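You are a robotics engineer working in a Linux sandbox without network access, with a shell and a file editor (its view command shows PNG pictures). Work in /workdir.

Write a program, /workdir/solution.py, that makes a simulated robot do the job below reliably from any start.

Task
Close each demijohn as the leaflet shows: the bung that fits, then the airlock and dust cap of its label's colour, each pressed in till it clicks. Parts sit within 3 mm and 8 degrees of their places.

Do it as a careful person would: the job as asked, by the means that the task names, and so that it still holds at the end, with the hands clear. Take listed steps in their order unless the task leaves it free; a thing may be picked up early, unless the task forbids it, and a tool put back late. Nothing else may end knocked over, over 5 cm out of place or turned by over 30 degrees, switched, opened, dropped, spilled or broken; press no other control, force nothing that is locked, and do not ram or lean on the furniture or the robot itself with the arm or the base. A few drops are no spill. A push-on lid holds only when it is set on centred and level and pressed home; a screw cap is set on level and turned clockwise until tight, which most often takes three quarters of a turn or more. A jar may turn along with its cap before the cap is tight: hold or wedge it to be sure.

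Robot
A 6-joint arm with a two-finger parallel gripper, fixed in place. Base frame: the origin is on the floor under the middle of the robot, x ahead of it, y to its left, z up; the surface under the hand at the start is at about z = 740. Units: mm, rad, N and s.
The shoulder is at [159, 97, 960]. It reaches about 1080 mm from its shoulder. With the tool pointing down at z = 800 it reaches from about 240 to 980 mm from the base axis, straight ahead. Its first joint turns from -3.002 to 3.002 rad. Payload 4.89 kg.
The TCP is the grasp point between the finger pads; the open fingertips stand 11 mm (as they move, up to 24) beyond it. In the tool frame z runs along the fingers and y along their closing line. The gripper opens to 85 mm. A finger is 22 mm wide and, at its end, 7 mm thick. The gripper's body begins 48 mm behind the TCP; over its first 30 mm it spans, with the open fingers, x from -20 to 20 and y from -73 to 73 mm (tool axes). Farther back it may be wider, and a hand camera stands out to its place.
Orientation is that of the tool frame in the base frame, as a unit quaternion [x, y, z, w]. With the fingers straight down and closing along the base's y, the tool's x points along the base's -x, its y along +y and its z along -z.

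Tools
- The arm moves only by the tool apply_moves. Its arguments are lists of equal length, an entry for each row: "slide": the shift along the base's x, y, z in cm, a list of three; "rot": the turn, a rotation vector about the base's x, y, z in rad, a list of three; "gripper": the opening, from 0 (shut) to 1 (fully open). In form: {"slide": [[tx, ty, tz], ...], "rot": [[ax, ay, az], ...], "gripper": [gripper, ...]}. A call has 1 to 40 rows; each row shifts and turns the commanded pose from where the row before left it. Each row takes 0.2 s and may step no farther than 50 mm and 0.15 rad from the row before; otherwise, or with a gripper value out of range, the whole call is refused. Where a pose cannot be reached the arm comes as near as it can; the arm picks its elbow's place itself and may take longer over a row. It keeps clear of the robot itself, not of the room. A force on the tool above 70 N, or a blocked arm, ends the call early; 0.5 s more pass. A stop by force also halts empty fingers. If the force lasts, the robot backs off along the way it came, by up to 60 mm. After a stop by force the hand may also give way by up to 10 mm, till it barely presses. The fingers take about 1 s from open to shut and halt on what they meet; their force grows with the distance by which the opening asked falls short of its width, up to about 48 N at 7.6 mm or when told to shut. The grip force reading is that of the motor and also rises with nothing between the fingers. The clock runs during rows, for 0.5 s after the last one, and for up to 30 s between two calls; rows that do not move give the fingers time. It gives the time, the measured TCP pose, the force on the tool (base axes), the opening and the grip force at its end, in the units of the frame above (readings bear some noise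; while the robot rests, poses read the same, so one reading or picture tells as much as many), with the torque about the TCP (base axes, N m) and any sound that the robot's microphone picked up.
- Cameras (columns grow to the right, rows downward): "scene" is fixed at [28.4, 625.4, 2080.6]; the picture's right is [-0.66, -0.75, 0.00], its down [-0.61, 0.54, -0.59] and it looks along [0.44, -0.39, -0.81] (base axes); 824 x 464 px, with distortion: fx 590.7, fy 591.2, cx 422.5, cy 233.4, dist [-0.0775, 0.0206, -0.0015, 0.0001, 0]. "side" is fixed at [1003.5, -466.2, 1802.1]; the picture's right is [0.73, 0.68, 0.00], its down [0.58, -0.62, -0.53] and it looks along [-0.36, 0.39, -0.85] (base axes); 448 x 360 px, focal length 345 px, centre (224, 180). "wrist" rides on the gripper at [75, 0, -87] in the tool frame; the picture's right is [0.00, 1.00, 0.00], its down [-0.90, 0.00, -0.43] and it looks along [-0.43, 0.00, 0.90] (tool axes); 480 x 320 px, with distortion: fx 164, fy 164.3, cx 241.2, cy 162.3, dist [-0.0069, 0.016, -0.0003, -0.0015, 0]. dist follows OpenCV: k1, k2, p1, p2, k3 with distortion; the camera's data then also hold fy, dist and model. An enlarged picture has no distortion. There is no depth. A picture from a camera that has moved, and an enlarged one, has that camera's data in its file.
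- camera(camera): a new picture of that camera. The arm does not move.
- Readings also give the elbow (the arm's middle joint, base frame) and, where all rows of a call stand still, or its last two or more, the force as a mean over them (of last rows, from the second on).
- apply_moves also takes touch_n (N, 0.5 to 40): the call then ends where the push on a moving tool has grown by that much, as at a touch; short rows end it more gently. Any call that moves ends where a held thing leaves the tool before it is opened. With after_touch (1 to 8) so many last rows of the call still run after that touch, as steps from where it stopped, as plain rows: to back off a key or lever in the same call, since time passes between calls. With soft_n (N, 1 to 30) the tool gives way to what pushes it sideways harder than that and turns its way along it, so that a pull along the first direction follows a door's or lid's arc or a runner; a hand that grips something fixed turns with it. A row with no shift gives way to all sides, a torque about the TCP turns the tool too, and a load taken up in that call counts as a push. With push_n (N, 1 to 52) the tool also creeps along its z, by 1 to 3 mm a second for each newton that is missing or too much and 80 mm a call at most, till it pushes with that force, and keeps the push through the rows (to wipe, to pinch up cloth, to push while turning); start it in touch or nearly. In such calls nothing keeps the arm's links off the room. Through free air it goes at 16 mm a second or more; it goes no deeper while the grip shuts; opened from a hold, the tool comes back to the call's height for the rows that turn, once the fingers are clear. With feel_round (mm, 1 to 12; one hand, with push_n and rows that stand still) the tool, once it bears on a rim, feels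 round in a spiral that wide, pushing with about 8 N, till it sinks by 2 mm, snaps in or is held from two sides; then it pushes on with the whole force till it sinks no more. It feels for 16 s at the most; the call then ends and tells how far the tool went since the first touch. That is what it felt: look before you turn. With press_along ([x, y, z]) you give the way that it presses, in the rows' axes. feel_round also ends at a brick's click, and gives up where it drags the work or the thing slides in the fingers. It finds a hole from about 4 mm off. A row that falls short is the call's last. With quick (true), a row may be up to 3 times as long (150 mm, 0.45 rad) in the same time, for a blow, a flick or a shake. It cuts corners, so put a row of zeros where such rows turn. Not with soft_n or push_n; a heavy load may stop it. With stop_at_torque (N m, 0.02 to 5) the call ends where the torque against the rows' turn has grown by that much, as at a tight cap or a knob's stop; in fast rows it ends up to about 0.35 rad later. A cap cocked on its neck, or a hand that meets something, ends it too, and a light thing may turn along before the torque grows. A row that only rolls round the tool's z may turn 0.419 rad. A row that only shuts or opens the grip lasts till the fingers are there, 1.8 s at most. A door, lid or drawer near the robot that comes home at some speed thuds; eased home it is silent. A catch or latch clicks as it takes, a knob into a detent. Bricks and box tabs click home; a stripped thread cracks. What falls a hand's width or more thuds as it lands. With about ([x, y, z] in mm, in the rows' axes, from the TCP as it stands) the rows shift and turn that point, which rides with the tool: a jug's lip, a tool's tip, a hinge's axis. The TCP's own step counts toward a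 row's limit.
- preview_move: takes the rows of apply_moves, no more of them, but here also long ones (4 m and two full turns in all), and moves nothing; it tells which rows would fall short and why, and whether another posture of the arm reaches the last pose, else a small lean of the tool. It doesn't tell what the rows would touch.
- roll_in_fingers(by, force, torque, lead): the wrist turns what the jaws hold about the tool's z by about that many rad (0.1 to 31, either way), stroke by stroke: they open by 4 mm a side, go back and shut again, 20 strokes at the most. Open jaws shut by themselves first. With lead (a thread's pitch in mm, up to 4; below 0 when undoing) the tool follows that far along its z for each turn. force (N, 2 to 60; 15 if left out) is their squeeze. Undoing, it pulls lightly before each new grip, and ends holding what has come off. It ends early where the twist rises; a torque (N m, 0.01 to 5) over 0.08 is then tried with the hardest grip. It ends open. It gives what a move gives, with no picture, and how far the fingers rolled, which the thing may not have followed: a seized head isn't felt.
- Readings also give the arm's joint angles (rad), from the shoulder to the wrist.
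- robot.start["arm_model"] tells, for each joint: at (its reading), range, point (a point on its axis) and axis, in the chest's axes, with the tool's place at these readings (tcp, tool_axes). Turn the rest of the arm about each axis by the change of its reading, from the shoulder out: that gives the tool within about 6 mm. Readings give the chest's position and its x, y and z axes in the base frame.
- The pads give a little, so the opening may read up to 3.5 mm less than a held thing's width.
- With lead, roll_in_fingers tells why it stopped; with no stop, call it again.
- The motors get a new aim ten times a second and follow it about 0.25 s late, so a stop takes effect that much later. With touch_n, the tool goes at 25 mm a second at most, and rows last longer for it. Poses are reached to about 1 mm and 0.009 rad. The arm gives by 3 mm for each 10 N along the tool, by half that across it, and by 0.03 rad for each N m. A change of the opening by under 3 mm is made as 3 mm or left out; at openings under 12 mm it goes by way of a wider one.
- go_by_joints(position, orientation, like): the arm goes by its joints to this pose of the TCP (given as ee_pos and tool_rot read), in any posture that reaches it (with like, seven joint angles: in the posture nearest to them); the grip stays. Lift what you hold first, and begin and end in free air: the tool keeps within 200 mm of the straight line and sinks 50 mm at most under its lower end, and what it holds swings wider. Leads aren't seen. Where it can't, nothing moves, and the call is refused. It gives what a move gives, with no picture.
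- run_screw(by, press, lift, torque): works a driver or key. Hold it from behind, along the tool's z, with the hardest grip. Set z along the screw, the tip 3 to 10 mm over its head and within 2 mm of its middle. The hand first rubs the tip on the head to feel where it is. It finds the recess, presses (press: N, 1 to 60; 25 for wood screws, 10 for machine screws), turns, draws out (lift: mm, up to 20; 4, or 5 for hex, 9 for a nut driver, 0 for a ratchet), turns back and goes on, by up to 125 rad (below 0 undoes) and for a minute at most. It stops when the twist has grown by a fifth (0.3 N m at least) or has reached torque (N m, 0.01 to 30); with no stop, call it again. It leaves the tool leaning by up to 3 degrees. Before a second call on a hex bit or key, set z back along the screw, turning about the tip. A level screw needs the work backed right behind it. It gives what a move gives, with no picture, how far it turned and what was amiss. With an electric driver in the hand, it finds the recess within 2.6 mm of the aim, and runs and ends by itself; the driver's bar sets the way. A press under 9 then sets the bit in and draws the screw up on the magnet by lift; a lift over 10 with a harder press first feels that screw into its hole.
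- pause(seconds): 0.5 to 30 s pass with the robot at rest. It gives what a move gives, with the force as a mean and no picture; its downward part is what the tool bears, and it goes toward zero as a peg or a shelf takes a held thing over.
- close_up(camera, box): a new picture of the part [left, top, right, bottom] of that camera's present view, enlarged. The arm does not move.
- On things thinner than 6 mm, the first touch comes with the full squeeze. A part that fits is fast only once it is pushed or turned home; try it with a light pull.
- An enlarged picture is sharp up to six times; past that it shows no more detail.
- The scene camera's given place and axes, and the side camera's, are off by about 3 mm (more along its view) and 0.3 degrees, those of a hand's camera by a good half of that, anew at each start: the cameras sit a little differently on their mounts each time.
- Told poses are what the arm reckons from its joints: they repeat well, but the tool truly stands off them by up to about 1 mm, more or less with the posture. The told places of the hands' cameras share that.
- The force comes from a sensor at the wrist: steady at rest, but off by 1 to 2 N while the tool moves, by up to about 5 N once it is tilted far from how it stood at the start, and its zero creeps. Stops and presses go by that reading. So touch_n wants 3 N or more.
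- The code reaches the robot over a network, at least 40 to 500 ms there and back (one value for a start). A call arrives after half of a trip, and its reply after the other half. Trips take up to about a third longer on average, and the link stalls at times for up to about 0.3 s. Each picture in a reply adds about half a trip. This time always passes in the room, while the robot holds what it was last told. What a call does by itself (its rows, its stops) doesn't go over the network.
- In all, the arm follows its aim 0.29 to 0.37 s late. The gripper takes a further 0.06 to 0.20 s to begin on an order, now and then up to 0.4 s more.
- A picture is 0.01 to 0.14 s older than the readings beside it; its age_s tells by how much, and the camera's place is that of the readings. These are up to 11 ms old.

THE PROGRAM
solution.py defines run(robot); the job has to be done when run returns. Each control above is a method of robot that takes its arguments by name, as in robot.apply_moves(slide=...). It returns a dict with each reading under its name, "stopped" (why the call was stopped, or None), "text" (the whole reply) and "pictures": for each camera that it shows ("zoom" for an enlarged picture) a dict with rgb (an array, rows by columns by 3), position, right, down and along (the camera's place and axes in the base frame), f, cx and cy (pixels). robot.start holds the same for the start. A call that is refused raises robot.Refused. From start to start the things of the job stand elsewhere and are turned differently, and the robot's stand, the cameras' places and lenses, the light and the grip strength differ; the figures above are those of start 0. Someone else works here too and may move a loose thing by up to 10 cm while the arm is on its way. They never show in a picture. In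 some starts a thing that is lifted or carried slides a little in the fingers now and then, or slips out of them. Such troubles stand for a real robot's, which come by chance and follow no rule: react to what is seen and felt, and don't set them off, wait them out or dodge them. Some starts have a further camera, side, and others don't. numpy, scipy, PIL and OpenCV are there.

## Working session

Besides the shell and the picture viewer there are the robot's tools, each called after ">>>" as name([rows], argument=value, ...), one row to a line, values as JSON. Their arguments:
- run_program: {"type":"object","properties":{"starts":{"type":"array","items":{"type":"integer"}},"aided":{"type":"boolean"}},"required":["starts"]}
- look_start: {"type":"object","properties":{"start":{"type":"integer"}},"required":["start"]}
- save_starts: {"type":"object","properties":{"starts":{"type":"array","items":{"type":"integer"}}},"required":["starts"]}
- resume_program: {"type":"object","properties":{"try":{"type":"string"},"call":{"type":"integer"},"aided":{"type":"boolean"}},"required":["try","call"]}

Start 0 reads:
time: 0.0
ee_pos: [483.0, -240.1, 1179.8]
tool_rot: [-0.003, 1.0, 0.0, 0.002]
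force: [0.0, 0.0, 0.0]
ft_torque: [0.0, 0.0, 0.0]
finger_gap: 85.1
finger_force: 0.1
joint angles: [-0.796, -0.054, 0.0, 1.531, 1.478, 1.569, -0.801]
elbow: [49.1, 21.7, 1383.9]
chest position: [0.0, 0.0, 959.8]
chest axes: [[1.0, 0.0, 0.0], [0.0, 1.0, 0.0], [0.0, 0.0, 1.0]]
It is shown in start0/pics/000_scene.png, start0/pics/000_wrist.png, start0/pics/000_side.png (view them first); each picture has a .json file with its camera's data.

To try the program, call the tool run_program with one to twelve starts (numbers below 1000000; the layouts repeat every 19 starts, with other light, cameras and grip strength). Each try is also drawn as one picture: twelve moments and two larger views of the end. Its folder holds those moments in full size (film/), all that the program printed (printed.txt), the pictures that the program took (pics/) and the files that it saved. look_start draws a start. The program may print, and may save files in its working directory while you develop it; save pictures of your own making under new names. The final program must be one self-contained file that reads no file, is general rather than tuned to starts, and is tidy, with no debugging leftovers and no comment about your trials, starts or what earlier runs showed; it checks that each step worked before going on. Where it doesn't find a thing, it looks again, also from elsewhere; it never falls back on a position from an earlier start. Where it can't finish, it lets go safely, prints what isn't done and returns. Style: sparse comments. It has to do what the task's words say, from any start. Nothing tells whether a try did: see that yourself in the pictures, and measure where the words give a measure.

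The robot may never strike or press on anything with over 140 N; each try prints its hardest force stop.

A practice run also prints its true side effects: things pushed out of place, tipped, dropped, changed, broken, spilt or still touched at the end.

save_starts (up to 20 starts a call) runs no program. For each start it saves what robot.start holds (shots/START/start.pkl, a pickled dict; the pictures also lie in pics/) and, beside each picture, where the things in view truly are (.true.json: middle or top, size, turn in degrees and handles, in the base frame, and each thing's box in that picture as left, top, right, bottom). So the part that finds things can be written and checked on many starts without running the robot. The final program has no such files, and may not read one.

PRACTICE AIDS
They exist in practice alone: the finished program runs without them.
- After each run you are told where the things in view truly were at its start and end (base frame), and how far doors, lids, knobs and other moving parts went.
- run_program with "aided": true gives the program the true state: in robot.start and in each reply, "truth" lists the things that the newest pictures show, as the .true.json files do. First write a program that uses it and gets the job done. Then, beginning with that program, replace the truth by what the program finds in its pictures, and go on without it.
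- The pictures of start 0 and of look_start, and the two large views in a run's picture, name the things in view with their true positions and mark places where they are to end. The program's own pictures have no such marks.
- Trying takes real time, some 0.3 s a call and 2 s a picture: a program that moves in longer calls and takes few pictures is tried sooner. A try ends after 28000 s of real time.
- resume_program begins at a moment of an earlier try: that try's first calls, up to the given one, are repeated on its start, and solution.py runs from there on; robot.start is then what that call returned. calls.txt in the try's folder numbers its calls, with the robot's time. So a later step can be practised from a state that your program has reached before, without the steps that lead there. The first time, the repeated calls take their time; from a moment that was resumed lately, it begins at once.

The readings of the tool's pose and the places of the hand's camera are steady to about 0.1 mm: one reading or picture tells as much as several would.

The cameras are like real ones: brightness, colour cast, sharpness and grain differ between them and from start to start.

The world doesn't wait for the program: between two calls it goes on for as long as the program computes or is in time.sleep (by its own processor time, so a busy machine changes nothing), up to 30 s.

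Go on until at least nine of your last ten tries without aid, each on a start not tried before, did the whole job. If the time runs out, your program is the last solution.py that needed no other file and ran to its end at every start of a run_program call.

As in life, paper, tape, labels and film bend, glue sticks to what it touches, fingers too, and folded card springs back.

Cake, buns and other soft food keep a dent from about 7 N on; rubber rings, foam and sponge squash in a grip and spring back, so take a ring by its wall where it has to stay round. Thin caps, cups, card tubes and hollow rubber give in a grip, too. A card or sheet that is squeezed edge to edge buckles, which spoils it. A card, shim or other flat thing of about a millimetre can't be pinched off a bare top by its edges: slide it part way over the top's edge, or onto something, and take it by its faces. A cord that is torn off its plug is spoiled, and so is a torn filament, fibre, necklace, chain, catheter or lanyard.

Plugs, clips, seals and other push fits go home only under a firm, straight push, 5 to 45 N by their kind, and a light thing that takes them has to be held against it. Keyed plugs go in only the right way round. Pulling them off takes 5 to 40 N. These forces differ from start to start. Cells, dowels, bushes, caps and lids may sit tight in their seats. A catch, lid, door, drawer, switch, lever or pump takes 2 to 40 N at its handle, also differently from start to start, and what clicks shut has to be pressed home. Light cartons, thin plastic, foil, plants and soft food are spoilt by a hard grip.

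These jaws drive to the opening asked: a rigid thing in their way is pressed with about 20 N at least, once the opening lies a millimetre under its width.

```bash
cd /workdir; ls -laR . | head -50; cat start0/pics/*.json; nproc; python3 -c "import sys, numpy, scipy, cv2; print(sys.version, numpy.__version__, scipy.__version__, cv2.__version__)"
```

```text
.:
total 16
drwxr-xr-x  4 agent agent 4096 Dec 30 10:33 .
drwxr-xr-x 22 root  root  4096 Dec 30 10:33 ..
drwxr-xr-x  2 agent agent 4096 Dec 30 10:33 pics
drwxr-xr-x  3 agent agent 4096 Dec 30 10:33 start0

./pics:
total 8
drwxr-xr-x 2 agent agent 4096 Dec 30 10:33 .
drwxr-xr-x 4 agent agent 4096 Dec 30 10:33 ..

./start0:
total 12
drwxr-xr-x 3 agent agent 4096 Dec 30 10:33 .
drwxr-xr-x 4 agent agent 4096 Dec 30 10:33 ..
drwxr-xr-x 2 agent agent 4096 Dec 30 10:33 pics

./start0/pics:
total 1068
drwxr-xr-x 2 agent agent   4096 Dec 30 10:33 .
drwxr-xr-x 3 agent agent   4096 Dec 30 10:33 ..
-rw-r--r-- 1 agent agent    273 Jan  1  1970 000_scene.json
-rw-r--r-- 1 agent agent 538317 Jan  1  1970 000_scene.png
-rw-r--r-- 1 agent agent    196 Jan  1  1970 000_side.json
-rw-r--r-- 1 agent agent 292691 Jan  1  1970 000_side.png
-rw-r--r-- 1 agent agent    274 Jan  1  1970 000_wrist.json
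-rw-r--r-- 1 agent agent 235957 Jan  1  1970 000_wrist.png
{"position": [28.4, 625.4, 2080.6], "right": [-0.6622, -0.7493, 0.0], "down": [-0.6069, 0.5364, -0.5865], "along": [0.4395, -0.3884, -0.81], "f": 590.7, "cx": 422.5, "cy": 233.4, "fy": 591.2, "dist": [-0.0775, 0.0206, -0.0015, 0.0001, 0], "model": "radial", "age_s": 0.057}{"position": [1003.5, -466.2, 1802.1], "right": [0.734, 0.6791, 0.0], "down": [0.5769, -0.6235, -0.5277], "along": [-0.3584, 0.3873, -0.8494], "f": 344.6, "cx": 224.0, "cy": 180.0, "age_s": 0.052}{"position": [408.2, -240.4, 1267.8], "right": [-0.0043, 1.0, -0.0011], "down": [0.9017, 0.0044, 0.4324], "along": [0.4324, 0.0009, -0.9017], "f": 164.0, "cx": 241.2, "cy": 162.3, "fy": 164.3, "dist": [-0.0069, 0.016, -0.0003, -0.0015, 0], "model": "radial", "age_s": 0.038}2
3.13.15 (main, Aug  5 2026, 12:25:43) [GCC 15.3.0] 2.3.5 1.16.1 4.12.0
```

View /workdir/start0/pics/000_scene.png

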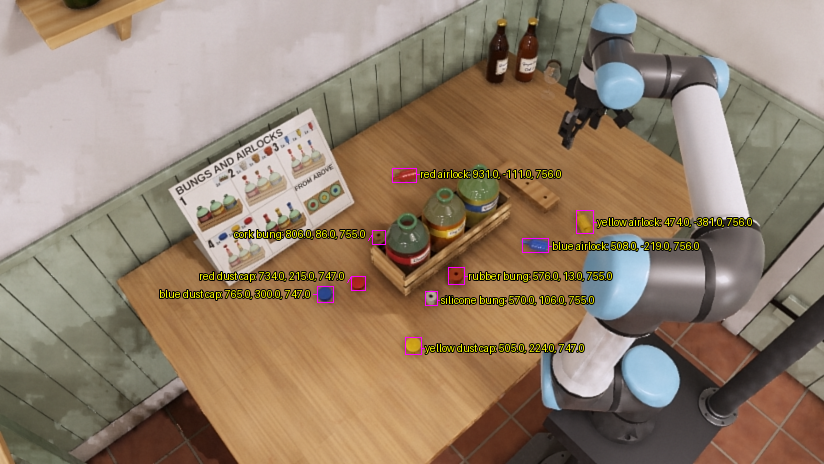

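View /workdir/start0/pics/000_wrist.png

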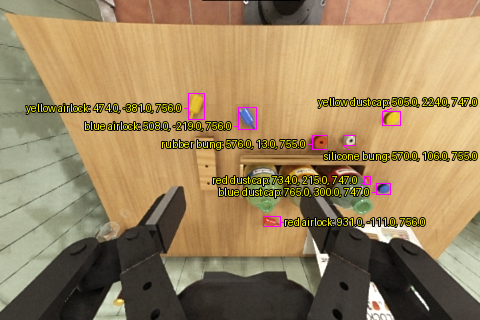

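View /workdir/start0/pics/000_side.png

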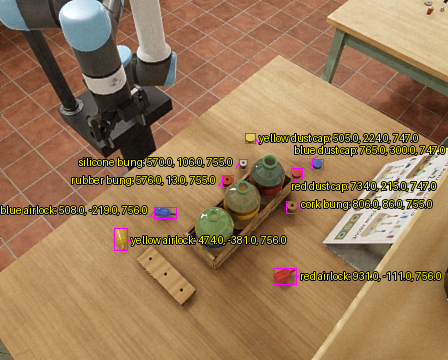

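>>> save_starts(starts=[0,1,2,3,4,5,6,7,8,9,10,11,12,13,14,15,16,17,18])

```text
shots/0: start.pkl, pics/000_scene.true.json, pics/000_wrist.true.json, pics/000_side.true.json
shots/1: start.pkl, pics/000_scene.true.json, pics/000_wrist.true.json, pics/000_side.true.json
shots/2: start.pkl, pics/000_scene.true.json, pics/000_wrist.true.json, pics/000_side.true.json
shots/3: start.pkl, pics/000_scene.true.json, pics/000_wrist.true.json, pics/000_side.true.json
shots/4: start.pkl, pics/000_scene.true.json, pics/000_wrist.true.json, pics/000_side.true.json
shots/5: start.pkl, pics/000_scene.true.json, pics/000_wrist.true.json, pics/000_side.true.json
shots/6: start.pkl, pics/000_scene.true.json, pics/000_wrist.true.json, pics/000_side.true.json
shots/7: start.pkl, pics/000_scene.true.json, pics/000_wrist.true.json, pics/000_side.true.json
shots/8: start.pkl, pics/000_scene.true.json, pics/000_wrist.true.json, pics/000_side.true.json
shots/9: start.pkl, pics/000_scene.true.json, pics/000_wrist.true.json, pics/000_side.true.json
shots/10: start.pkl, pics/000_scene.true.json, pics/000_wrist.true.json, pics/000_side.true.json
shots/11: start.pkl, pics/000_scene.true.json, pics/000_wrist.true.json, pics/000_side.true.json
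shots/12: start.pkl, pics/000_scene.true.json, pics/000_wrist.true.json, pics/000_side.true.json
shots/13: start.pkl, pics/000_scene.true.json, pics/000_wrist.true.json, pics/000_side.true.json
shots/14: start.pkl, pics/000_scene.true.json, pics/000_wrist.true.json, pics/000_side.true.json
shots/15: start.pkl, pics/000_scene.true.json, pics/000_wrist.true.json, pics/000_side.true.json
shots/16: start.pkl, pics/000_scene.true.json, pics/000_wrist.true.json, pics/000_side.true.json
shots/17: start.pkl, pics/000_scene.true.json, pics/000_wrist.true.json, pics/000_side.true.json
shots/18: start.pkl, pics/000_scene.true.json, pics/000_wrist.true.json, pics/000_side.true.json
```

```bash
cd /workdir; ls shots/0 shots/0/pics; cat shots/0/pics/000_scene.true.json; echo; python3 -c "
import pickle
s=pickle.load(open('shots/0/start.pkl','rb'))
for k,v in s.items():
    if k=='pictures':
        for n,p in v.items(): print(n,{a:(b if a!='rgb' else b.shape) for a,b in p.items()})
    else: print(k,':',v)
"
```

```text
shots/0:
pics
start.pkl

shots/0/pics:
000_scene.json
000_scene.png
000_scene.true.json
000_side.json
000_side.png
000_side.true.json
000_wrist.json
000_wrist.png
000_wrist.true.json
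{"time_s": 0.0, "things": [{"name": "rubber bung", "centre": [576.0, 13.0, 755.0], "size": [40.0, 38.0, 30.0], "yaw": 133.0, "tilt": 0, "foot_top_z": [740.0, 770.0], "box": [448, 267, 464, 284]}, {"name": "cork bung", "centre": [806.0, 86.0, 755.0], "size": [35.0, 33.0, 30.0], "yaw": 73.0, "tilt": 0, "foot_top_z": [740.0, 770.0], "box": [372, 230, 385, 244]}, {"name": "silicone bung", "centre": [570.0, 106.0, 755.0], "size": [29.0, 28.0, 30.0], "yaw": -140.0, "tilt": 0, "foot_top_z": [740.0, 770.0], "box": [425, 291, 437, 305]}, {"name": "red airlock", "centre": [931.0, -111.0, 756.0], "size": [32.0, 31.0, 70.0], "yaw": -22.0, "tilt": 90, "foot_top_z": [740.0, 771.0], "box": [392, 168, 416, 182]}, {"name": "yellow airlock", "centre": [474.0, -381.0, 756.0], "size": [32.0, 31.0, 70.0], "yaw": -116.0, "tilt": 90, "foot_top_z": [740.0, 771.0], "box": [576, 210, 593, 233]}, {"name": "blue airlock", "centre": [508.0, -219.0, 756.0], "size": [32.0, 31.0, 70.0], "yaw": -57.0, "tilt": 90, "foot_top_z": [740.0, 771.0], "box": [522, 238, 548, 252]}, {"name": "red dust cap", "centre": [734.0, 215.0, 747.0], "size": [38.0, 38.0, 14.0], "yaw": -22.0, "tilt": 0, "foot_top_z": [740.0, 754.0], "box": [351, 276, 365, 290]}, {"name": "yellow dust cap", "centre": [505.0, 224.0, 747.0], "size": [38.0, 38.0, 14.0], "yaw": -173.0, "tilt": 0, "foot_top_z": [740.0, 754.0], "box": [405, 337, 421, 354]}, {"name": "blue dust cap", "centre": [765.0, 300.0, 747.0], "size": [38.0, 38.0, 14.0], "yaw": -113.0, "tilt": 0, "foot_top_z": [740.0, 754.0], "box": [317, 286, 333, 302]}]}
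stopped : None
text : time: 0.0
ee_pos: [483.0, -240.1, 1179.8]
tool_rot: [-0.003, 1.0, 0.0, 0.002]
force: [0.0, 0.0, 0.0]
ft_torque: [0.0, 0.0, 0.0]
finger_gap: 85.1
finger_force: 0.1
joint angles: [-0.796, -0.054, 0.0, 1.531, 1.478, 1.569, -0.801]
elbow: [49.1, 21.7, 1383.9]
chest position: [0.0, 0.0, 959.8]
chest axes: [[1.0, 0.0, 0.0], [0.0, 1.0, 0.0], [0.0, 0.0, 1.0]]
time : 0.0
ee_pos : [483.0, -240.1, 1179.8]
tool_rot : [-0.003, 1.0, 0.0, 0.002]
force : [0.0, 0.0, 0.0]
ft_torque : [0.0, 0.0, 0.0]
finger_gap : 85.1
finger_force : 0.1
joint angles : [-0.796, -0.054, 0.0, 1.531, 1.478, 1.569, -0.801]
elbow : [49.1, 21.7, 1383.9]
chest position : [0.0, 0.0, 959.8]
chest axes : [[1.0, 0.0, 0.0], [0.0, 1.0, 0.0], [0.0, 0.0, 1.0]]
scene {'position': array([  28.4,  625.4, 2080.6]), 'right': array([-0.6622, -0.7493,  0.    ]), 'down': array([-0.6069,  0.5364, -0.5865]), 'along': array([ 0.4395, -0.3884, -0.81  ]), 'f': 590.7, 'cx': 422.5, 'cy': 233.4, 'fy': 591.2, 'dist': array([-0.0775,  0.0206, -0.0015,  0.0001,  0.    ]), 'model': 'radial', 'age_s': 0.057, 'rgb': (464, 824, 3)}
wrist {'position': array([ 408.2, -240.4, 1267.8]), 'right': array([-0.0043,  1.    , -0.0011]), 'down': array([0.9017, 0.0044, 0.4324]), 'along': array([ 4.324e-01,  9.000e-04, -9.017e-01]), 'f': 164.0, 'cx': 241.2, 'cy': 162.3, 'fy': 164.3, 'dist': array([-0.0069,  0.016 , -0.0003, -0.0015,  0.    ]), 'model': 'radial', 'age_s': 0.038, 'rgb': (320, 480, 3)}
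side {'position': array([1003.5, -466.2, 1802.1]), 'right': array([0.734 , 0.6791, 0.    ]), 'down': array([ 0.5769, -0.6235, -0.5277]), 'along': array([-0.3584,  0.3873, -0.8494]), 'f': 344.6, 'cx': 224.0, 'cy': 180.0, 'age_s': 0.052, 'rgb': (360, 448, 3)}
arm_model : {'at': [-0.79622, -0.05498, 0.0, 1.53013, 1.47777, 1.5694, -0.8018], 'range': [[-2.96706, 2.96706], [-1.65806, 1.95477], [0.0, 0.0], [0.03491, 2.86234], [-1.15192, 4.76475], [-2.96706, 2.96706], [-3.05433, 3.05433]], 'point': [[60.0, 0.0, 0.0], [158.6, 96.5, 0.0], [158.6, 96.5, 0.0], [48.7, 21.6, 424.4], [321.6, -257.3, 461.8], [412.4, -168.5, 461.8], [482.6, -240.1, 362.1]], 'axis': [[0.0, 0.0, 1.0], [0.7148, 0.6994, 0.0], [0.0, 0.0, 0.0], [0.7148, 0.6994, 0.0], [-0.7148, -0.6994, 0.0], [-0.6994, 0.7148, -0.0026], [0.0028, -0.0009, -1.0]], 'slides': [False, False, False, False, False, False, False], 'tcp': [483.0, -240.2, 220.0], 'tool_axes': [[-1.0, -0.0055, -0.0028], [-0.0055, 1.0, -0.0009], [0.0028, -0.0009, -1.0]]}
```

```bash
cd /workdir; python3 -c "
import json,pickle
for i in range(19):
    d={}
    for c in ['scene','wrist','side']:
        try:
            for t in json.load(open(f'shots/{i}/pics/000_{c}.true.json'))['things']: d[t['name']]=t
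        except Exception as e: print('no',c)
    s=pickle.load(open(f'shots/{i}/start.pkl','rb'))
    print(i,s['ee_pos'],s['tool_rot'],s['chest position'],s['arm_model']['point'][1],[(n,p['rgb'].shape,p['f'],p['position'].tolist()) for n,p in s['pictures'].items()])
    for n,t in d.items(): print('   ',n,t['centre'],t['size'],t['yaw'],t['tilt'],t['foot_top_z'])
"
```

```text
0 [483.0, -240.1, 1179.8] [-0.003, 1.0, 0.0, 0.002] [0.0, 0.0, 959.8] [158.6, 96.5, 0.0] [('scene', (464, 824, 3), 590.7, [28.4, 625.4, 2080.6]), ('wrist', (320, 480, 3), 164.0, [408.2, -240.4, 1267.8]), ('side', (360, 448, 3), 344.6, [1003.5, -466.2, 1802.1])]
    rubber bung [576.0, 13.0, 755.0] [40.0, 38.0, 30.0] 133.0 0 [740.0, 770.0]
    cork bung [806.0, 86.0, 755.0] [35.0, 33.0, 30.0] 73.0 0 [740.0, 770.0]
    silicone bung [570.0, 106.0, 755.0] [29.0, 28.0, 30.0] -140.0 0 [740.0, 770.0]
    red airlock [931.0, -111.0, 756.0] [32.0, 31.0, 70.0] -22.0 90 [740.0, 771.0]
    yellow airlock [474.0, -381.0, 756.0] [32.0, 31.0, 70.0] -116.0 90 [740.0, 771.0]
    blue airlock [508.0, -219.0, 756.0] [32.0, 31.0, 70.0] -57.0 90 [740.0, 771.0]
    red dust cap [734.0, 215.0, 747.0] [38.0, 38.0, 14.0] -22.0 0 [740.0, 754.0]
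    yellow dust cap [505.0, 224.0, 747.0] [38.0, 38.0, 14.0] -173.0 0 [740.0, 754.0]
    blue dust cap [765.0, 300.0, 747.0] [38.0, 38.0, 14.0] -113.0 0 [740.0, 754.0]
1 [351.8, 335.0, 1112.1] [-0.001, 1.0, 0.0, 0.001] [-0.1, 0.0, 960.0] [-11.9, 117.8, 0.0] [('scene', (464, 824, 3), 519.1, [459.8, 1041.8, 1488.7]), ('wrist', (320, 480, 3), 164.0, [276.9, 335.3, 1199.9]), ('side', (360, 448, 3), 417.1, [483.5, -439.6, 1711.3])]
    rubber bung [516.0, 341.0, 755.0] [40.0, 38.0, 30.0] 110.0 0 [740.0, 770.0]
    cork bung [529.0, 196.0, 755.0] [35.0, 33.0, 30.0] -169.0 0 [740.0, 770.0]
    silicone bung [675.0, 366.0, 755.0] [29.0, 28.0, 30.0] 9.0 0 [740.0, 770.0]
    red airlock [879.0, -19.0, 756.0] [32.0, 31.0, 70.0] -70.0 90 [740.0, 771.0]
    yellow airlock [920.0, -147.0, 756.0] [32.0, 31.0, 70.0] 166.0 90 [740.0, 771.0]
    blue airlock [535.0, -42.0, 756.0] [32.0, 31.0, 70.0] 167.0 90 [740.0, 771.0]
    red dust cap [612.0, 352.0, 747.0] [38.0, 38.0, 14.0] 180.0 0 [740.0, 754.0]
    yellow dust cap [742.0, 466.0, 747.0] [38.0, 38.0, 14.0] -163.0 0 [740.0, 754.0]
    blue dust cap [584.0, 87.0, 747.0] [38.0, 38.0, 14.0] 111.0 0 [740.0, 754.0]
2 [585.8, 134.6, 1128.3] [0.0, 1.0, 0.0, 0.0] [-0.2, 0.0, 959.9] [60.0, 138.0, 0.0] [('scene', (464, 824, 3), 485.3, [458.8, -671.1, 1539.4]), ('wrist', (320, 480, 3), 164.0, [511.0, 133.8, 1216.6]), ('side', (360, 448, 3), 364.1, [193.0, 692.7, 1703.6])]
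    rubber bung [625.0, 501.0, 755.0] [40.0, 38.0, 30.0] 24.0 0 [740.0, 770.0]
    cork bung [819.0, 88.0, 755.0] [35.0, 33.0, 30.0] -78.0 0 [740.0, 770.0]
    silicone bung [529.0, 280.0, 755.0] [29.0, 28.0, 30.0] -51.0 0 [740.0, 770.0]
    red airlock [559.0, -35.0, 756.0] [32.0, 31.0, 70.0] 6.0 90 [740.0, 771.0]
    yellow airlock [497.0, -224.0, 756.0] [32.0, 31.0, 70.0] 12.0 90 [740.0, 771.0]
    blue airlock [525.0, 71.0, 756.0] [32.0, 31.0, 70.0] -43.0 90 [740.0, 771.0]
    red dust cap [711.0, 547.0, 747.0] [38.0, 38.0, 14.0] 96.0 0 [740.0, 754.0]
    yellow dust cap [810.0, 221.0, 747.0] [38.0, 38.0, 14.0] 102.0 0 [740.0, 754.0]
    blue dust cap [521.0, 187.0, 747.0] [38.0, 38.0, 14.0] 80.0 0 [740.0, 754.0]
    demijohn carrier [695.0, 100.0, 838.0] [390.0, 140.0, 196.0] -90.0 0 [740.0, 936.0]
3 [516.2, -231.5, 1153.7] [0.0, 1.0, 0.0, 0.0] [0.1, -0.1, 959.9] [152.5, 102.4, 0.0] [('scene', (464, 824, 3), 475.3, [464.1, 859.4, 1566.5]), ('wrist', (320, 480, 3), 164.0, [441.8, -231.6, 1241.8]), ('side', (360, 448, 3), 494.5, [-100.0, 1177.2, 2147.5])]
    rubber bung [663.0, 319.0, 755.0] [40.0, 38.0, 30.0] -75.0 0 [740.0, 770.0]
    cork bung [558.0, 337.0, 755.0] [35.0, 33.0, 30.0] -177.0 0 [740.0, 770.0]
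    silicone bung [591.0, 126.0, 755.0] [29.0, 28.0, 30.0] -101.0 0 [740.0, 770.0]
    red airlock [878.0, -173.0, 756.0] [32.0, 31.0, 70.0] -166.0 90 [740.0, 771.0]
    yellow airlock [733.0, -408.0, 756.0] [32.0, 31.0, 70.0] -178.0 90 [740.0, 771.0]
    blue airlock [462.0, -308.0, 756.0] [32.0, 31.0, 70.0] 86.0 90 [734.0, 778.0]
    red dust cap [516.0, 171.0, 747.0] [38.0, 38.0, 14.0] 75.0 0 [740.0, 754.0]
    yellow dust cap [711.0, 450.0, 747.0] [38.0, 38.0, 14.0] -21.0 0 [740.0, 754.0]
    blue dust cap [792.0, 283.0, 747.0] [38.0, 38.0, 14.0] -41.0 0 [740.0, 754.0]
    airlock block [638.0, -293.0, 752.0] [60.0, 200.0, 24.0] -94.0 0 [740.0, 764.0]
4 [437.9, 345.0, 1110.0] [0.0, 1.0, 0.0, 0.0] [-0.0, -0.1, 959.9] [-3.2, 122.7, 0.0] [('scene', (464, 824, 3), 560.9, [-352.4, 569.5, 1711.7]), ('wrist', (320, 480, 3), 164.0, [362.6, 344.8, 1197.6]), ('side', (360, 448, 3), 494.5, [-1014.6, 722.4, 2077.9])]
    rubber bung [348.0, 369.0, 755.0] [40.0, 38.0, 30.0] 53.0 0 [740.0, 770.0]
    cork bung [327.0, 768.0, 755.0] [35.0, 33.0, 30.0] -49.0 0 [740.0, 770.0]
    silicone bung [571.0, 528.0, 755.0] [29.0, 28.0, 30.0] -45.0 0 [740.0, 770.0]
    red airlock [540.0, 115.0, 756.0] [32.0, 31.0, 70.0] -55.0 90 [740.0, 771.0]
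    yellow airlock [711.0, 414.0, 756.0] [32.0, 31.0, 70.0] 25.0 90 [740.0, 771.0]
    blue airlock [450.0, 296.0, 756.0] [32.0, 31.0, 70.0] -160.0 90 [740.0, 771.0]
    red dust cap [268.0, 312.0, 747.0] [38.0, 38.0, 14.0] 176.0 0 [740.0, 754.0]
    yellow dust cap [295.0, 640.0, 747.0] [38.0, 38.0, 14.0] -92.0 0 [740.0, 754.0]
    blue dust cap [155.0, 752.0, 747.0] [38.0, 38.0, 14.0] 104.0 0 [740.0, 754.0]
    demijohn carrier [492.0, 421.0, 838.0] [390.0, 140.0, 196.0] -45.0 0 [740.0, 936.0]
5 [387.3, -420.7, 1184.8] [0.0, 1.0, 0.0, 0.0] [0.0, 0.2, 960.3] [186.8, 54.5, 0.0] [('scene', (464, 824, 3), 520.9, [941.1, 210.3, 1498.3]), ('wrist', (320, 480, 3), 164.0, [312.0, -420.7, 1272.5]), ('side', (360, 448, 3), 494.5, [618.6, 296.2, 2092.3])]
    rubber bung [428.0, -225.0, 755.0] [40.0, 38.0, 30.0] -8.0 0 [740.0, 770.0]
    cork bung [652.0, -353.0, 755.0] [35.0, 33.0, 30.0] 84.0 0 [740.0, 770.0]
    silicone bung [236.0, -479.0, 755.0] [29.0, 28.0, 30.0] 53.0 0 [740.0, 770.0]
    red airlock [112.0, -659.0, 756.0] [32.0, 31.0, 70.0] -93.0 90 [740.0, 771.0]
    yellow airlock [509.0, -752.0, 756.0] [32.0, 31.0, 70.0] -85.0 90 [740.0, 771.0]
    blue airlock [177.0, -585.0, 756.0] [32.0, 31.0, 70.0] 74.0 90 [740.0, 771.0]
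    red dust cap [761.0, -498.0, 747.0] [38.0, 38.0, 14.0] 104.0 0 [740.0, 754.0]
    yellow dust cap [450.0, -444.0, 747.0] [38.0, 38.0, 14.0] 128.0 0 [740.0, 754.0]
    blue dust cap [600.0, -632.0, 747.0] [38.0, 38.0, 14.0] -81.0 0 [740.0, 754.0]
    demijohn carrier [386.0, -668.0, 838.0] [390.0, 140.0, 196.0] -135.0 0 [740.0, 936.0]
6 [522.6, -60.3, 1136.0] [0.0, 1.0, 0.0, 0.001] [0.3, 0.0, 959.9] [116.5, 125.9, 0.0] [('scene', (464, 824, 3), 570.4, [325.4, 612.5, 1717.2]), ('wrist', (320, 480, 3), 164.0, [447.5, -59.9, 1224.0]), ('side', (360, 448, 3), 494.5, [51.0, 1106.9, 2214.3])]
    rubber bung [607.0, -6.0, 755.0] [40.0, 38.0, 30.0] 43.0 0 [740.0, 770.0]
    cork bung [799.0, 344.0, 755.0] [35.0, 33.0, 30.0] -161.0 0 [740.0, 770.0]
    silicone bung [820.0, 271.0, 755.0] [29.0, 28.0, 30.0] 64.0 0 [740.0, 770.0]
    red airlock [932.0, -205.0, 756.0] [32.0, 31.0, 70.0] -38.0 90 [740.0, 771.0]
    yellow airlock [563.0, -97.0, 756.0] [32.0, 31.0, 70.0] 174.0 90 [740.0, 771.0]
    blue airlock [949.0, -348.0, 756.0] [32.0, 31.0, 70.0] 90.0 90 [737.0, 775.0]
    red dust cap [620.0, 77.0, 747.0] [38.0, 38.0, 14.0] -90.0 0 [740.0, 754.0]
    yellow dust cap [921.0, 34.0, 747.0] [38.0, 38.0, 14.0] 11.0 0 [740.0, 754.0]
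    blue dust cap [604.0, 278.0, 747.0] [38.0, 38.0, 14.0] 144.0 0 [740.0, 754.0]
    demijohn carrier [795.0, 0.0, 838.0] [390.0, 140.0, 196.0] -90.0 0 [740.0, 936.0]
7 [557.3, -59.1, 1160.6] [0.0, 1.0, -0.001, 0.0] [0.1, -0.1, 960.1] [112.3, 127.7, 0.0] [('scene', (464, 824, 3), 497.2, [510.5, 703.6, 1753.0]), ('wrist', (320, 480, 3), 164.0, [481.8, -58.7, 1248.5]), ('side', (360, 448, 3), 380.3, [536.2, -648.3, 1779.7])]
    rubber bung [534.0, 395.0, 755.0] [40.0, 38.0, 30.0] 134.0 0 [740.0, 770.0]
    cork bung [642.0, 151.0, 755.0] [35.0, 33.0, 30.0] 129.0 0 [740.0, 770.0]
    silicone bung [651.0, 72.0, 755.0] [29.0, 28.0, 30.0] -55.0 0 [740.0, 770.0]
    red airlock [608.0, -322.0, 756.0] [32.0, 31.0, 70.0] -94.0 90 [740.0, 771.0]
    yellow airlock [646.0, -235.0, 756.0] [32.0, 31.0, 70.0] 74.0 90 [740.0, 771.0]
    blue airlock [798.0, -419.0, 756.0] [32.0, 31.0, 70.0] 92.0 90 [740.0, 771.0]
    red dust cap [634.0, 262.0, 747.0] [38.0, 38.0, 14.0] -5.0 0 [740.0, 754.0]
    yellow dust cap [736.0, 338.0, 747.0] [38.0, 38.0, 14.0] 86.0 0 [740.0, 754.0]
    blue dust cap [872.0, 236.0, 747.0] [38.0, 38.0, 14.0] -4.0 0 [740.0, 754.0]
    demijohn carrier [795.0, 0.0, 838.0] [390.0, 140.0, 196.0] -90.0 0 [740.0, 936.0]
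8 [251.8, 424.0, 1157.7] [0.0, 1.0, 0.0, 0.0] [-0.2, 0.1, 960.1] [-44.1, 90.7, 0.0] [('scene', (464, 824, 3), 448.4, [370.0, -272.8, 1629.8]), ('wrist', (320, 480, 3), 164.0, [176.4, 423.9, 1245.8]), ('side', (360, 448, 3), 387.5, [-265.0, 690.5, 1629.8])]
    rubber bung [198.0, 680.0, 755.0] [40.0, 38.0, 30.0] 163.0 0 [740.0, 770.0]
    cork bung [222.0, 568.0, 755.0] [35.0, 33.0, 30.0] -10.0 0 [740.0, 770.0]
    silicone bung [231.0, 799.0, 755.0] [29.0, 28.0, 30.0] -80.0 0 [740.0, 770.0]
    red airlock [435.0, 360.0, 756.0] [32.0, 31.0, 70.0] -2.0 90 [740.0, 771.0]
    yellow airlock [595.0, 75.0, 756.0] [32.0, 31.0, 70.0] -171.0 90 [740.0, 771.0]
    blue airlock [552.0, 218.0, 756.0] [32.0, 31.0, 70.0] -120.0 90 [740.0, 771.0]
    red dust cap [338.0, 610.0, 747.0] [38.0, 38.0, 14.0] 122.0 0 [740.0, 754.0]
    yellow dust cap [366.0, 307.0, 747.0] [38.0, 38.0, 14.0] -115.0 0 [740.0, 754.0]
    blue dust cap [356.0, 425.0, 747.0] [38.0, 38.0, 14.0] 0.0 0 [740.0, 754.0]
    demijohn carrier [527.0, 456.0, 838.0] [390.0, 140.0, 196.0] -45.0 0 [740.0, 936.0]
9 [435.0, -244.6, 1113.6] [-0.001, 1.0, 0.0, 0.0] [-0.1, 0.1, 959.9] [166.6, 87.7, 0.0] [('scene', (464, 824, 3), 501.9, [621.8, 407.5, 1534.0]), ('wrist', (320, 480, 3), 164.0, [359.5, -244.2, 1201.7]), ('side', (360, 448, 3), 494.5, [755.0, 1029.2, 1932.0])]
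    rubber bung [536.0, -657.0, 755.0] [40.0, 38.0, 30.0] -21.0 0 [740.0, 770.0]
    cork bung [776.0, -283.0, 755.0] [35.0, 33.0, 30.0] -151.0 0 [740.0, 770.0]
    silicone bung [712.0, -117.0, 755.0] [29.0, 28.0, 30.0] 36.0 0 [740.0, 770.0]
    red airlock [125.0, -668.0, 756.0] [32.0, 31.0, 70.0] 42.0 90 [740.0, 771.0]
    yellow airlock [408.0, -373.0, 756.0] [32.0, 31.0, 70.0] -97.0 90 [740.0, 771.0]
    blue airlock [256.0, -383.0, 756.0] [32.0, 31.0, 70.0] 36.0 90 [740.0, 771.0]
    red dust cap [694.0, -361.0, 747.0] [38.0, 38.0, 14.0] -59.0 0 [740.0, 754.0]
    yellow dust cap [504.0, -305.0, 747.0] [38.0, 38.0, 14.0] -97.0 0 [740.0, 754.0]
    blue dust cap [845.0, -262.0, 747.0] [38.0, 38.0, 14.0] -114.0 0 [740.0, 754.0]
    demijohn carrier [492.0, -491.0, 838.0] [390.0, 140.0, 196.0] -135.0 0 [740.0, 936.0]
10 [610.2, 175.0, 1111.3] [-0.002, 1.0, 0.0, 0.0] [-0.0, 0.0, 960.0] [49.8, 137.6, 0.0] [('scene', (464, 824, 3), 357.3, [219.7, -923.5, 1727.5]), ('wrist', (320, 480, 3), 164.0, [535.0, 174.2, 1199.2]), ('side', (360, 448, 3), 354.2, [798.4, 271.9, 1727.5])]
    rubber bung [779.0, -370.0, 755.0] [40.0, 38.0, 30.0] 171.0 0 [740.0, 770.0]
    cork bung [486.0, -409.0, 755.0] [35.0, 33.0, 30.0] -77.0 0 [740.0, 770.0]
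    silicone bung [645.0, -89.0, 755.0] [29.0, 28.0, 30.0] -32.0 0 [740.0, 770.0]
    red airlock [636.0, -807.0, 756.0] [32.0, 31.0, 70.0] -96.0 90 [740.0, 771.0]
    yellow airlock [401.0, -745.0, 756.0] [32.0, 31.0, 70.0] 51.0 90 [740.0, 771.0]
    blue airlock [810.0, -622.0, 756.0] [32.0, 31.0, 70.0] -114.0 90 [740.0, 771.0]
    red dust cap [580.0, -50.0, 747.0] [38.0, 38.0, 14.0] 13.0 0 [740.0, 754.0]
    yellow dust cap [730.0, -95.0, 747.0] [38.0, 38.0, 14.0] 41.0 0 [740.0, 754.0]
    blue dust cap [562.0, -138.0, 747.0] [38.0, 38.0, 14.0] -111.0 0 [740.0, 754.0]
11 [584.7, 32.8, 1124.3] [0.0, 1.0, 0.0, 0.0] [0.1, 0.0, 959.9] [86.8, 135.4, 0.0] [('scene', (464, 824, 3), 531.2, [909.1, 436.5, 1577.9]), ('wrist', (320, 480, 3), 164.0, [509.9, 32.1, 1212.1]), ('side', (360, 448, 3), 386.4, [-16.6, -466.7, 1750.3])]
    rubber bung [584.0, -278.0, 755.0] [40.0, 38.0, 30.0] -25.0 0 [740.0, 770.0]
    cork bung [406.0, -482.0, 755.0] [35.0, 33.0, 30.0] -145.0 0 [740.0, 770.0]
    silicone bung [796.0, -181.0, 755.0] [29.0, 28.0, 30.0] 178.0 0 [740.0, 770.0]
    red airlock [298.0, -542.0, 756.0] [32.0, 31.0, 70.0] 34.0 90 [740.0, 771.0]
    yellow airlock [383.0, -355.0, 756.0] [32.0, 31.0, 70.0] 166.0 90 [740.0, 771.0]
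    blue airlock [602.0, -656.0, 756.0] [32.0, 31.0, 70.0] -36.0 90 [740.0, 771.0]
    red dust cap [509.0, -377.0, 747.0] [38.0, 38.0, 14.0] 165.0 0 [740.0, 754.0]
    yellow dust cap [740.0, -254.0, 747.0] [38.0, 38.0, 14.0] 169.0 0 [740.0, 754.0]
    blue dust cap [787.0, -364.0, 747.0] [38.0, 38.0, 14.0] -133.0 0 [740.0, 754.0]
12 [546.4, -125.6, 1176.6] [0.0, 1.0, 0.0, 0.0] [-0.0, 0.0, 959.9] [129.0, 119.5, 0.0] [('scene', (464, 824, 3), 517.6, [49.8, 502.2, 1678.3]), ('wrist', (320, 480, 3), 164.0, [471.2, -126.1, 1264.3]), ('side', (360, 448, 3), 494.5, [-112.7, 1348.7, 1914.8])]
    rubber bung [734.0, 330.0, 755.0] [40.0, 38.0, 30.0] 7.0 0 [740.0, 770.0]
    cork bung [568.0, -64.0, 755.0] [35.0, 33.0, 30.0] -144.0 0 [740.0, 770.0]
    silicone bung [513.0, 337.0, 755.0] [29.0, 28.0, 30.0] -39.0 0 [740.0, 770.0]
    red airlock [852.0, -143.0, 756.0] [32.0, 31.0, 70.0] -73.0 90 [740.0, 771.0]
    yellow airlock [478.0, -43.0, 756.0] [32.0, 31.0, 70.0] 168.0 90 [740.0, 771.0]
    blue airlock [480.0, -284.0, 756.0] [32.0, 31.0, 70.0] 144.0 90 [740.0, 771.0]
    red dust cap [890.0, 31.0, 747.0] [38.0, 38.0, 14.0] 97.0 0 [740.0, 754.0]
    yellow dust cap [470.0, 141.0, 747.0] [38.0, 38.0, 14.0] -78.0 0 [740.0, 754.0]
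    blue dust cap [843.0, 261.0, 747.0] [38.0, 38.0, 14.0] 50.0 0 [740.0, 754.0]
    demijohn carrier [695.0, 0.0, 838.0] [390.0, 140.0, 196.0] -90.0 0 [740.0, 936.0]
13 [260.0, -469.4, 1127.8] [0.0, 1.0, -0.001, 0.0] [0.0, -0.0, 960.2] [196.7, 18.9, 0.0] [('scene', (464, 824, 3), 444.9, [580.1, 150.1, 1789.5]), ('wrist', (320, 480, 3), 164.0, [184.5, -469.6, 1215.6]), ('side', (360, 448, 3), 494.5, [711.3, 962.3, 2000.5])]
    rubber bung [774.0, -319.0, 755.0] [40.0, 38.0, 30.0] -127.0 0 [740.0, 770.0]
    cork bung [627.0, -250.0, 755.0] [35.0, 33.0, 30.0] 5.0 0 [740.0, 770.0]
    silicone bung [739.0, -380.0, 755.0] [29.0, 28.0, 30.0] -4.0 0 [740.0, 770.0]
    red airlock [171.0, -772.0, 756.0] [32.0, 31.0, 70.0] -99.0 90 [740.0, 771.0]
    yellow airlock [257.0, -849.0, 756.0] [32.0, 31.0, 70.0] -63.0 90 [740.0, 771.0]
    blue airlock [387.0, -445.0, 756.0] [32.0, 31.0, 70.0] -15.0 90 [740.0, 771.0]
    red dust cap [732.0, -111.0, 747.0] [38.0, 38.0, 14.0] 168.0 0 [740.0, 754.0]
    yellow dust cap [916.0, -217.0, 747.0] [38.0, 38.0, 14.0] 50.0 0 [740.0, 754.0]
    blue dust cap [567.0, -323.0, 747.0] [38.0, 38.0, 14.0] -38.0 0 [740.0, 754.0]
    demijohn carrier [527.0, -527.0, 838.0] [390.0, 140.0, 196.0] -135.0 0 [740.0, 936.0]
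14 [200.6, -386.7, 1187.6] [-0.001, 1.0, -0.001, 0.0] [-0.0, -0.1, 960.1] [198.0, 2.4, 0.0] [('scene', (464, 824, 3), 499.6, [673.1, 189.3, 1702.2]), ('wrist', (320, 480, 3), 164.0, [125.5, -387.0, 1275.6]), ('side', (360, 448, 3), 494.5, [887.8, 834.5, 2062.4])]
    rubber bung [544.0, -672.0, 755.0] [40.0, 38.0, 30.0] -20.0 0 [740.0, 770.0]
    cork bung [672.0, -353.0, 755.0] [35.0, 33.0, 30.0] -142.0 0 [740.0, 770.0]
    silicone bung [596.0, -225.0, 755.0] [29.0, 28.0, 30.0] 50.0 0 [740.0, 770.0]
    red airlock [469.0, -903.0, 756.0] [32.0, 31.0, 70.0] 162.0 90 [740.0, 771.0]
    yellow airlock [275.0, -557.0, 756.0] [32.0, 31.0, 70.0] -45.0 90 [740.0, 771.0]
    blue airlock [150.0, -849.0, 756.0] [32.0, 31.0, 70.0] -134.0 90 [740.0, 771.0]
    red dust cap [646.0, -559.0, 747.0] [38.0, 38.0, 14.0] -126.0 0 [740.0, 754.0]
    yellow dust cap [345.0, -485.0, 747.0] [38.0, 38.0, 14.0] -47.0 0 [740.0, 754.0]
    blue dust cap [433.0, -422.0, 747.0] [38.0, 38.0, 14.0] -3.0 0 [740.0, 754.0]
15 [298.8, -346.4, 1101.6] [-0.001, 1.0, 0.0, 0.0] [-0.1, -0.0, 960.0] [192.6, 38.1, 0.0] [('scene', (464, 824, 3), 499.0, [1258.8, 378.5, 1465.3]), ('wrist', (320, 480, 3), 164.0, [224.3, -346.7, 1189.6]), ('side', (360, 448, 3), 494.5, [1124.1, 933.4, 2171.2])]
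    rubber bung [939.0, -159.0, 755.0] [40.0, 38.0, 30.0] 32.0 0 [740.0, 770.0]
    cork bung [916.0, -319.0, 755.0] [35.0, 33.0, 30.0] -85.0 0 [740.0, 770.0]
    silicone bung [558.0, -282.0, 755.0] [29.0, 28.0, 30.0] -77.0 0 [740.0, 770.0]
    red airlock [469.0, -371.0, 756.0] [32.0, 31.0, 70.0] -32.0 90 [740.0, 771.0]
    yellow airlock [676.0, -686.0, 756.0] [32.0, 31.0, 70.0] -55.0 90 [740.0, 771.0]
    blue airlock [675.0, -576.0, 756.0] [32.0, 31.0, 70.0] 170.0 90 [740.0, 771.0]
    red dust cap [723.0, -45.0, 747.0] [38.0, 38.0, 14.0] -75.0 0 [740.0, 754.0]
    yellow dust cap [955.0, -271.0, 747.0] [38.0, 38.0, 14.0] -140.0 0 [740.0, 754.0]
    blue dust cap [946.0, -82.0, 747.0] [38.0, 38.0, 14.0] -45.0 0 [740.0, 754.0]
    airlock block [428.0, -583.0, 752.0] [60.0, 200.0, 24.0] -135.0 0 [740.0, 764.0]
16 [533.9, -171.4, 1118.4] [0.0, 1.0, 0.0, 0.002] [-0.0, 0.0, 960.1] [139.9, 112.5, 0.0] [('scene', (464, 824, 3), 507.7, [415.1, 876.1, 1615.4]), ('wrist', (320, 480, 3), 164.0, [457.9, -171.4, 1205.9]), ('side', (360, 448, 3), 494.5, [-224.0, 1241.7, 2067.8])]
    rubber bung [646.0, 450.0, 755.0] [40.0, 38.0, 30.0] -18.0 0 [740.0, 770.0]
    cork bung [827.0, -33.0, 755.0] [35.0, 33.0, 30.0] 13.0 0 [740.0, 770.0]
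    silicone bung [563.0, -1.0, 755.0] [29.0, 28.0, 30.0] 138.0 0 [740.0, 770.0]
    red airlock [517.0, -167.0, 756.0] [32.0, 31.0, 70.0] 19.0 90 [740.0, 771.0]
    yellow airlock [509.0, -271.0, 756.0] [32.0, 31.0, 70.0] -115.0 90 [740.0, 771.0]
    blue airlock [629.0, -382.0, 756.0] [32.0, 31.0, 70.0] 56.0 90 [740.0, 771.0]
    red dust cap [580.0, 124.0, 747.0] [38.0, 38.0, 14.0] 145.0 0 [740.0, 754.0]
    yellow dust cap [863.0, 112.0, 747.0] [38.0, 38.0, 14.0] 13.0 0 [740.0, 754.0]
    blue dust cap [485.0, 277.0, 747.0] [38.0, 38.0, 14.0] -102.0 0 [740.0, 754.0]
    demijohn carrier [695.0, 0.0, 838.0] [390.0, 140.0, 196.0] -90.0 0 [740.0, 936.0]
    airlock block [665.0, -310.0, 752.0] [60.0, 200.0, 24.0] -90.0 0 [740.0, 764.0]
17 [524.1, 199.3, 1173.9] [0.001, 1.0, 0.0, 0.0] [0.1, -0.2, 959.9] [41.1, 136.7, 0.0] [('scene', (464, 824, 3), 590.7, [183.6, -525.1, 1953.2]), ('wrist', (320, 480, 3), 164.0, [448.8, 199.1, 1261.8]), ('side', (360, 448, 3), 494.5, [187.3, 915.9, 1953.2])]
    rubber bung [618.0, 3.0, 755.0] [40.0, 38.0, 30.0] 42.0 0 [740.0, 770.0]
    cork bung [783.0, 306.0, 755.0] [35.0, 33.0, 30.0] -82.0 0 [740.0, 770.0]
    silicone bung [624.0, 78.0, 755.0] [29.0, 28.0, 30.0] 97.0 0 [740.0, 770.0]
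    red airlock [931.0, -55.0, 756.0] [32.0, 31.0, 70.0] -140.0 90 [740.0, 771.0]
    yellow airlock [675.0, -171.0, 756.0] [32.0, 31.0, 70.0] 43.0 90 [740.0, 771.0]
    blue airlock [653.0, -83.0, 756.0] [32.0, 31.0, 70.0] 0.0 90 [740.0, 771.0]
    red dust cap [647.0, 226.0, 747.0] [38.0, 38.0, 14.0] -21.0 0 [740.0, 754.0]
    yellow dust cap [813.0, 400.0, 747.0] [38.0, 38.0, 14.0] 98.0 0 [740.0, 754.0]
    blue dust cap [912.0, 75.0, 747.0] [38.0, 38.0, 14.0] 162.0 0 [740.0, 754.0]
18 [-12.2, 560.5, 1159.0] [0.001, 1.0, 0.0, 0.0] [0.1, 0.0, 960.1] [-77.1, 15.3, 0.0] [('scene', (464, 824, 3), 590.7, [-541.0, 938.8, 1843.0]), ('wrist', (320, 480, 3), 164.0, [-87.8, 560.6, 1247.1]), ('side', (360, 448, 3), 494.5, [-1405.1, 1335.3, 2054.8])]
    rubber bung [94.0, 681.0, 755.0] [40.0, 38.0, 30.0] -120.0 0 [740.0, 770.0]
    cork bung [197.0, 806.0, 755.0] [35.0, 33.0, 30.0] 121.0 0 [740.0, 770.0]
    silicone bung [315.0, 491.0, 755.0] [29.0, 28.0, 30.0] -169.0 0 [740.0, 770.0]
    red airlock [416.0, 388.0, 756.0] [32.0, 31.0, 70.0] 112.0 90 [740.0, 771.0]
    yellow airlock [732.0, 548.0, 756.0] [32.0, 31.0, 70.0] -13.0 90 [740.0, 771.0]
    blue airlock [642.0, 648.0, 756.0] [32.0, 31.0, 70.0] -14.0 90 [740.0, 771.0]
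    red dust cap [237.0, 502.0, 747.0] [38.0, 38.0, 14.0] -66.0 0 [740.0, 754.0]
    yellow dust cap [181.0, 636.0, 747.0] [38.0, 38.0, 14.0] -105.0 0 [740.0, 754.0]
    blue dust cap [296.0, 844.0, 747.0] [38.0, 38.0, 14.0] 110.0 0 [740.0, 754.0]
```

```bash
cd /workdir; mkdir -p my; python3 -c "
import pickle,numpy as np,cv2
ims=[]
for i in range(19):
    s=pickle.load(open(f'shots/{i}/start.pkl','rb'))
    im=s['pictures']['scene']['rgb'][:,:,::-1].copy()
    im=cv2.resize(im,(824,464))
    cv2.putText(im,str(i),(10,30),0,1,(0,0,255),2)
    ims.append(im)
ims.append(ims[0]*0)
for k in range(0,20,6):
    g=ims[k:k+6]
    while len(g)<6: g.append(ims[0]*0)
    cv2.imwrite(f'my/scene_{k}.png',np.vstack([np.hstack(g[j:j+2]) for j in (0,2,4)]))
"
```

```text
(no output)
```

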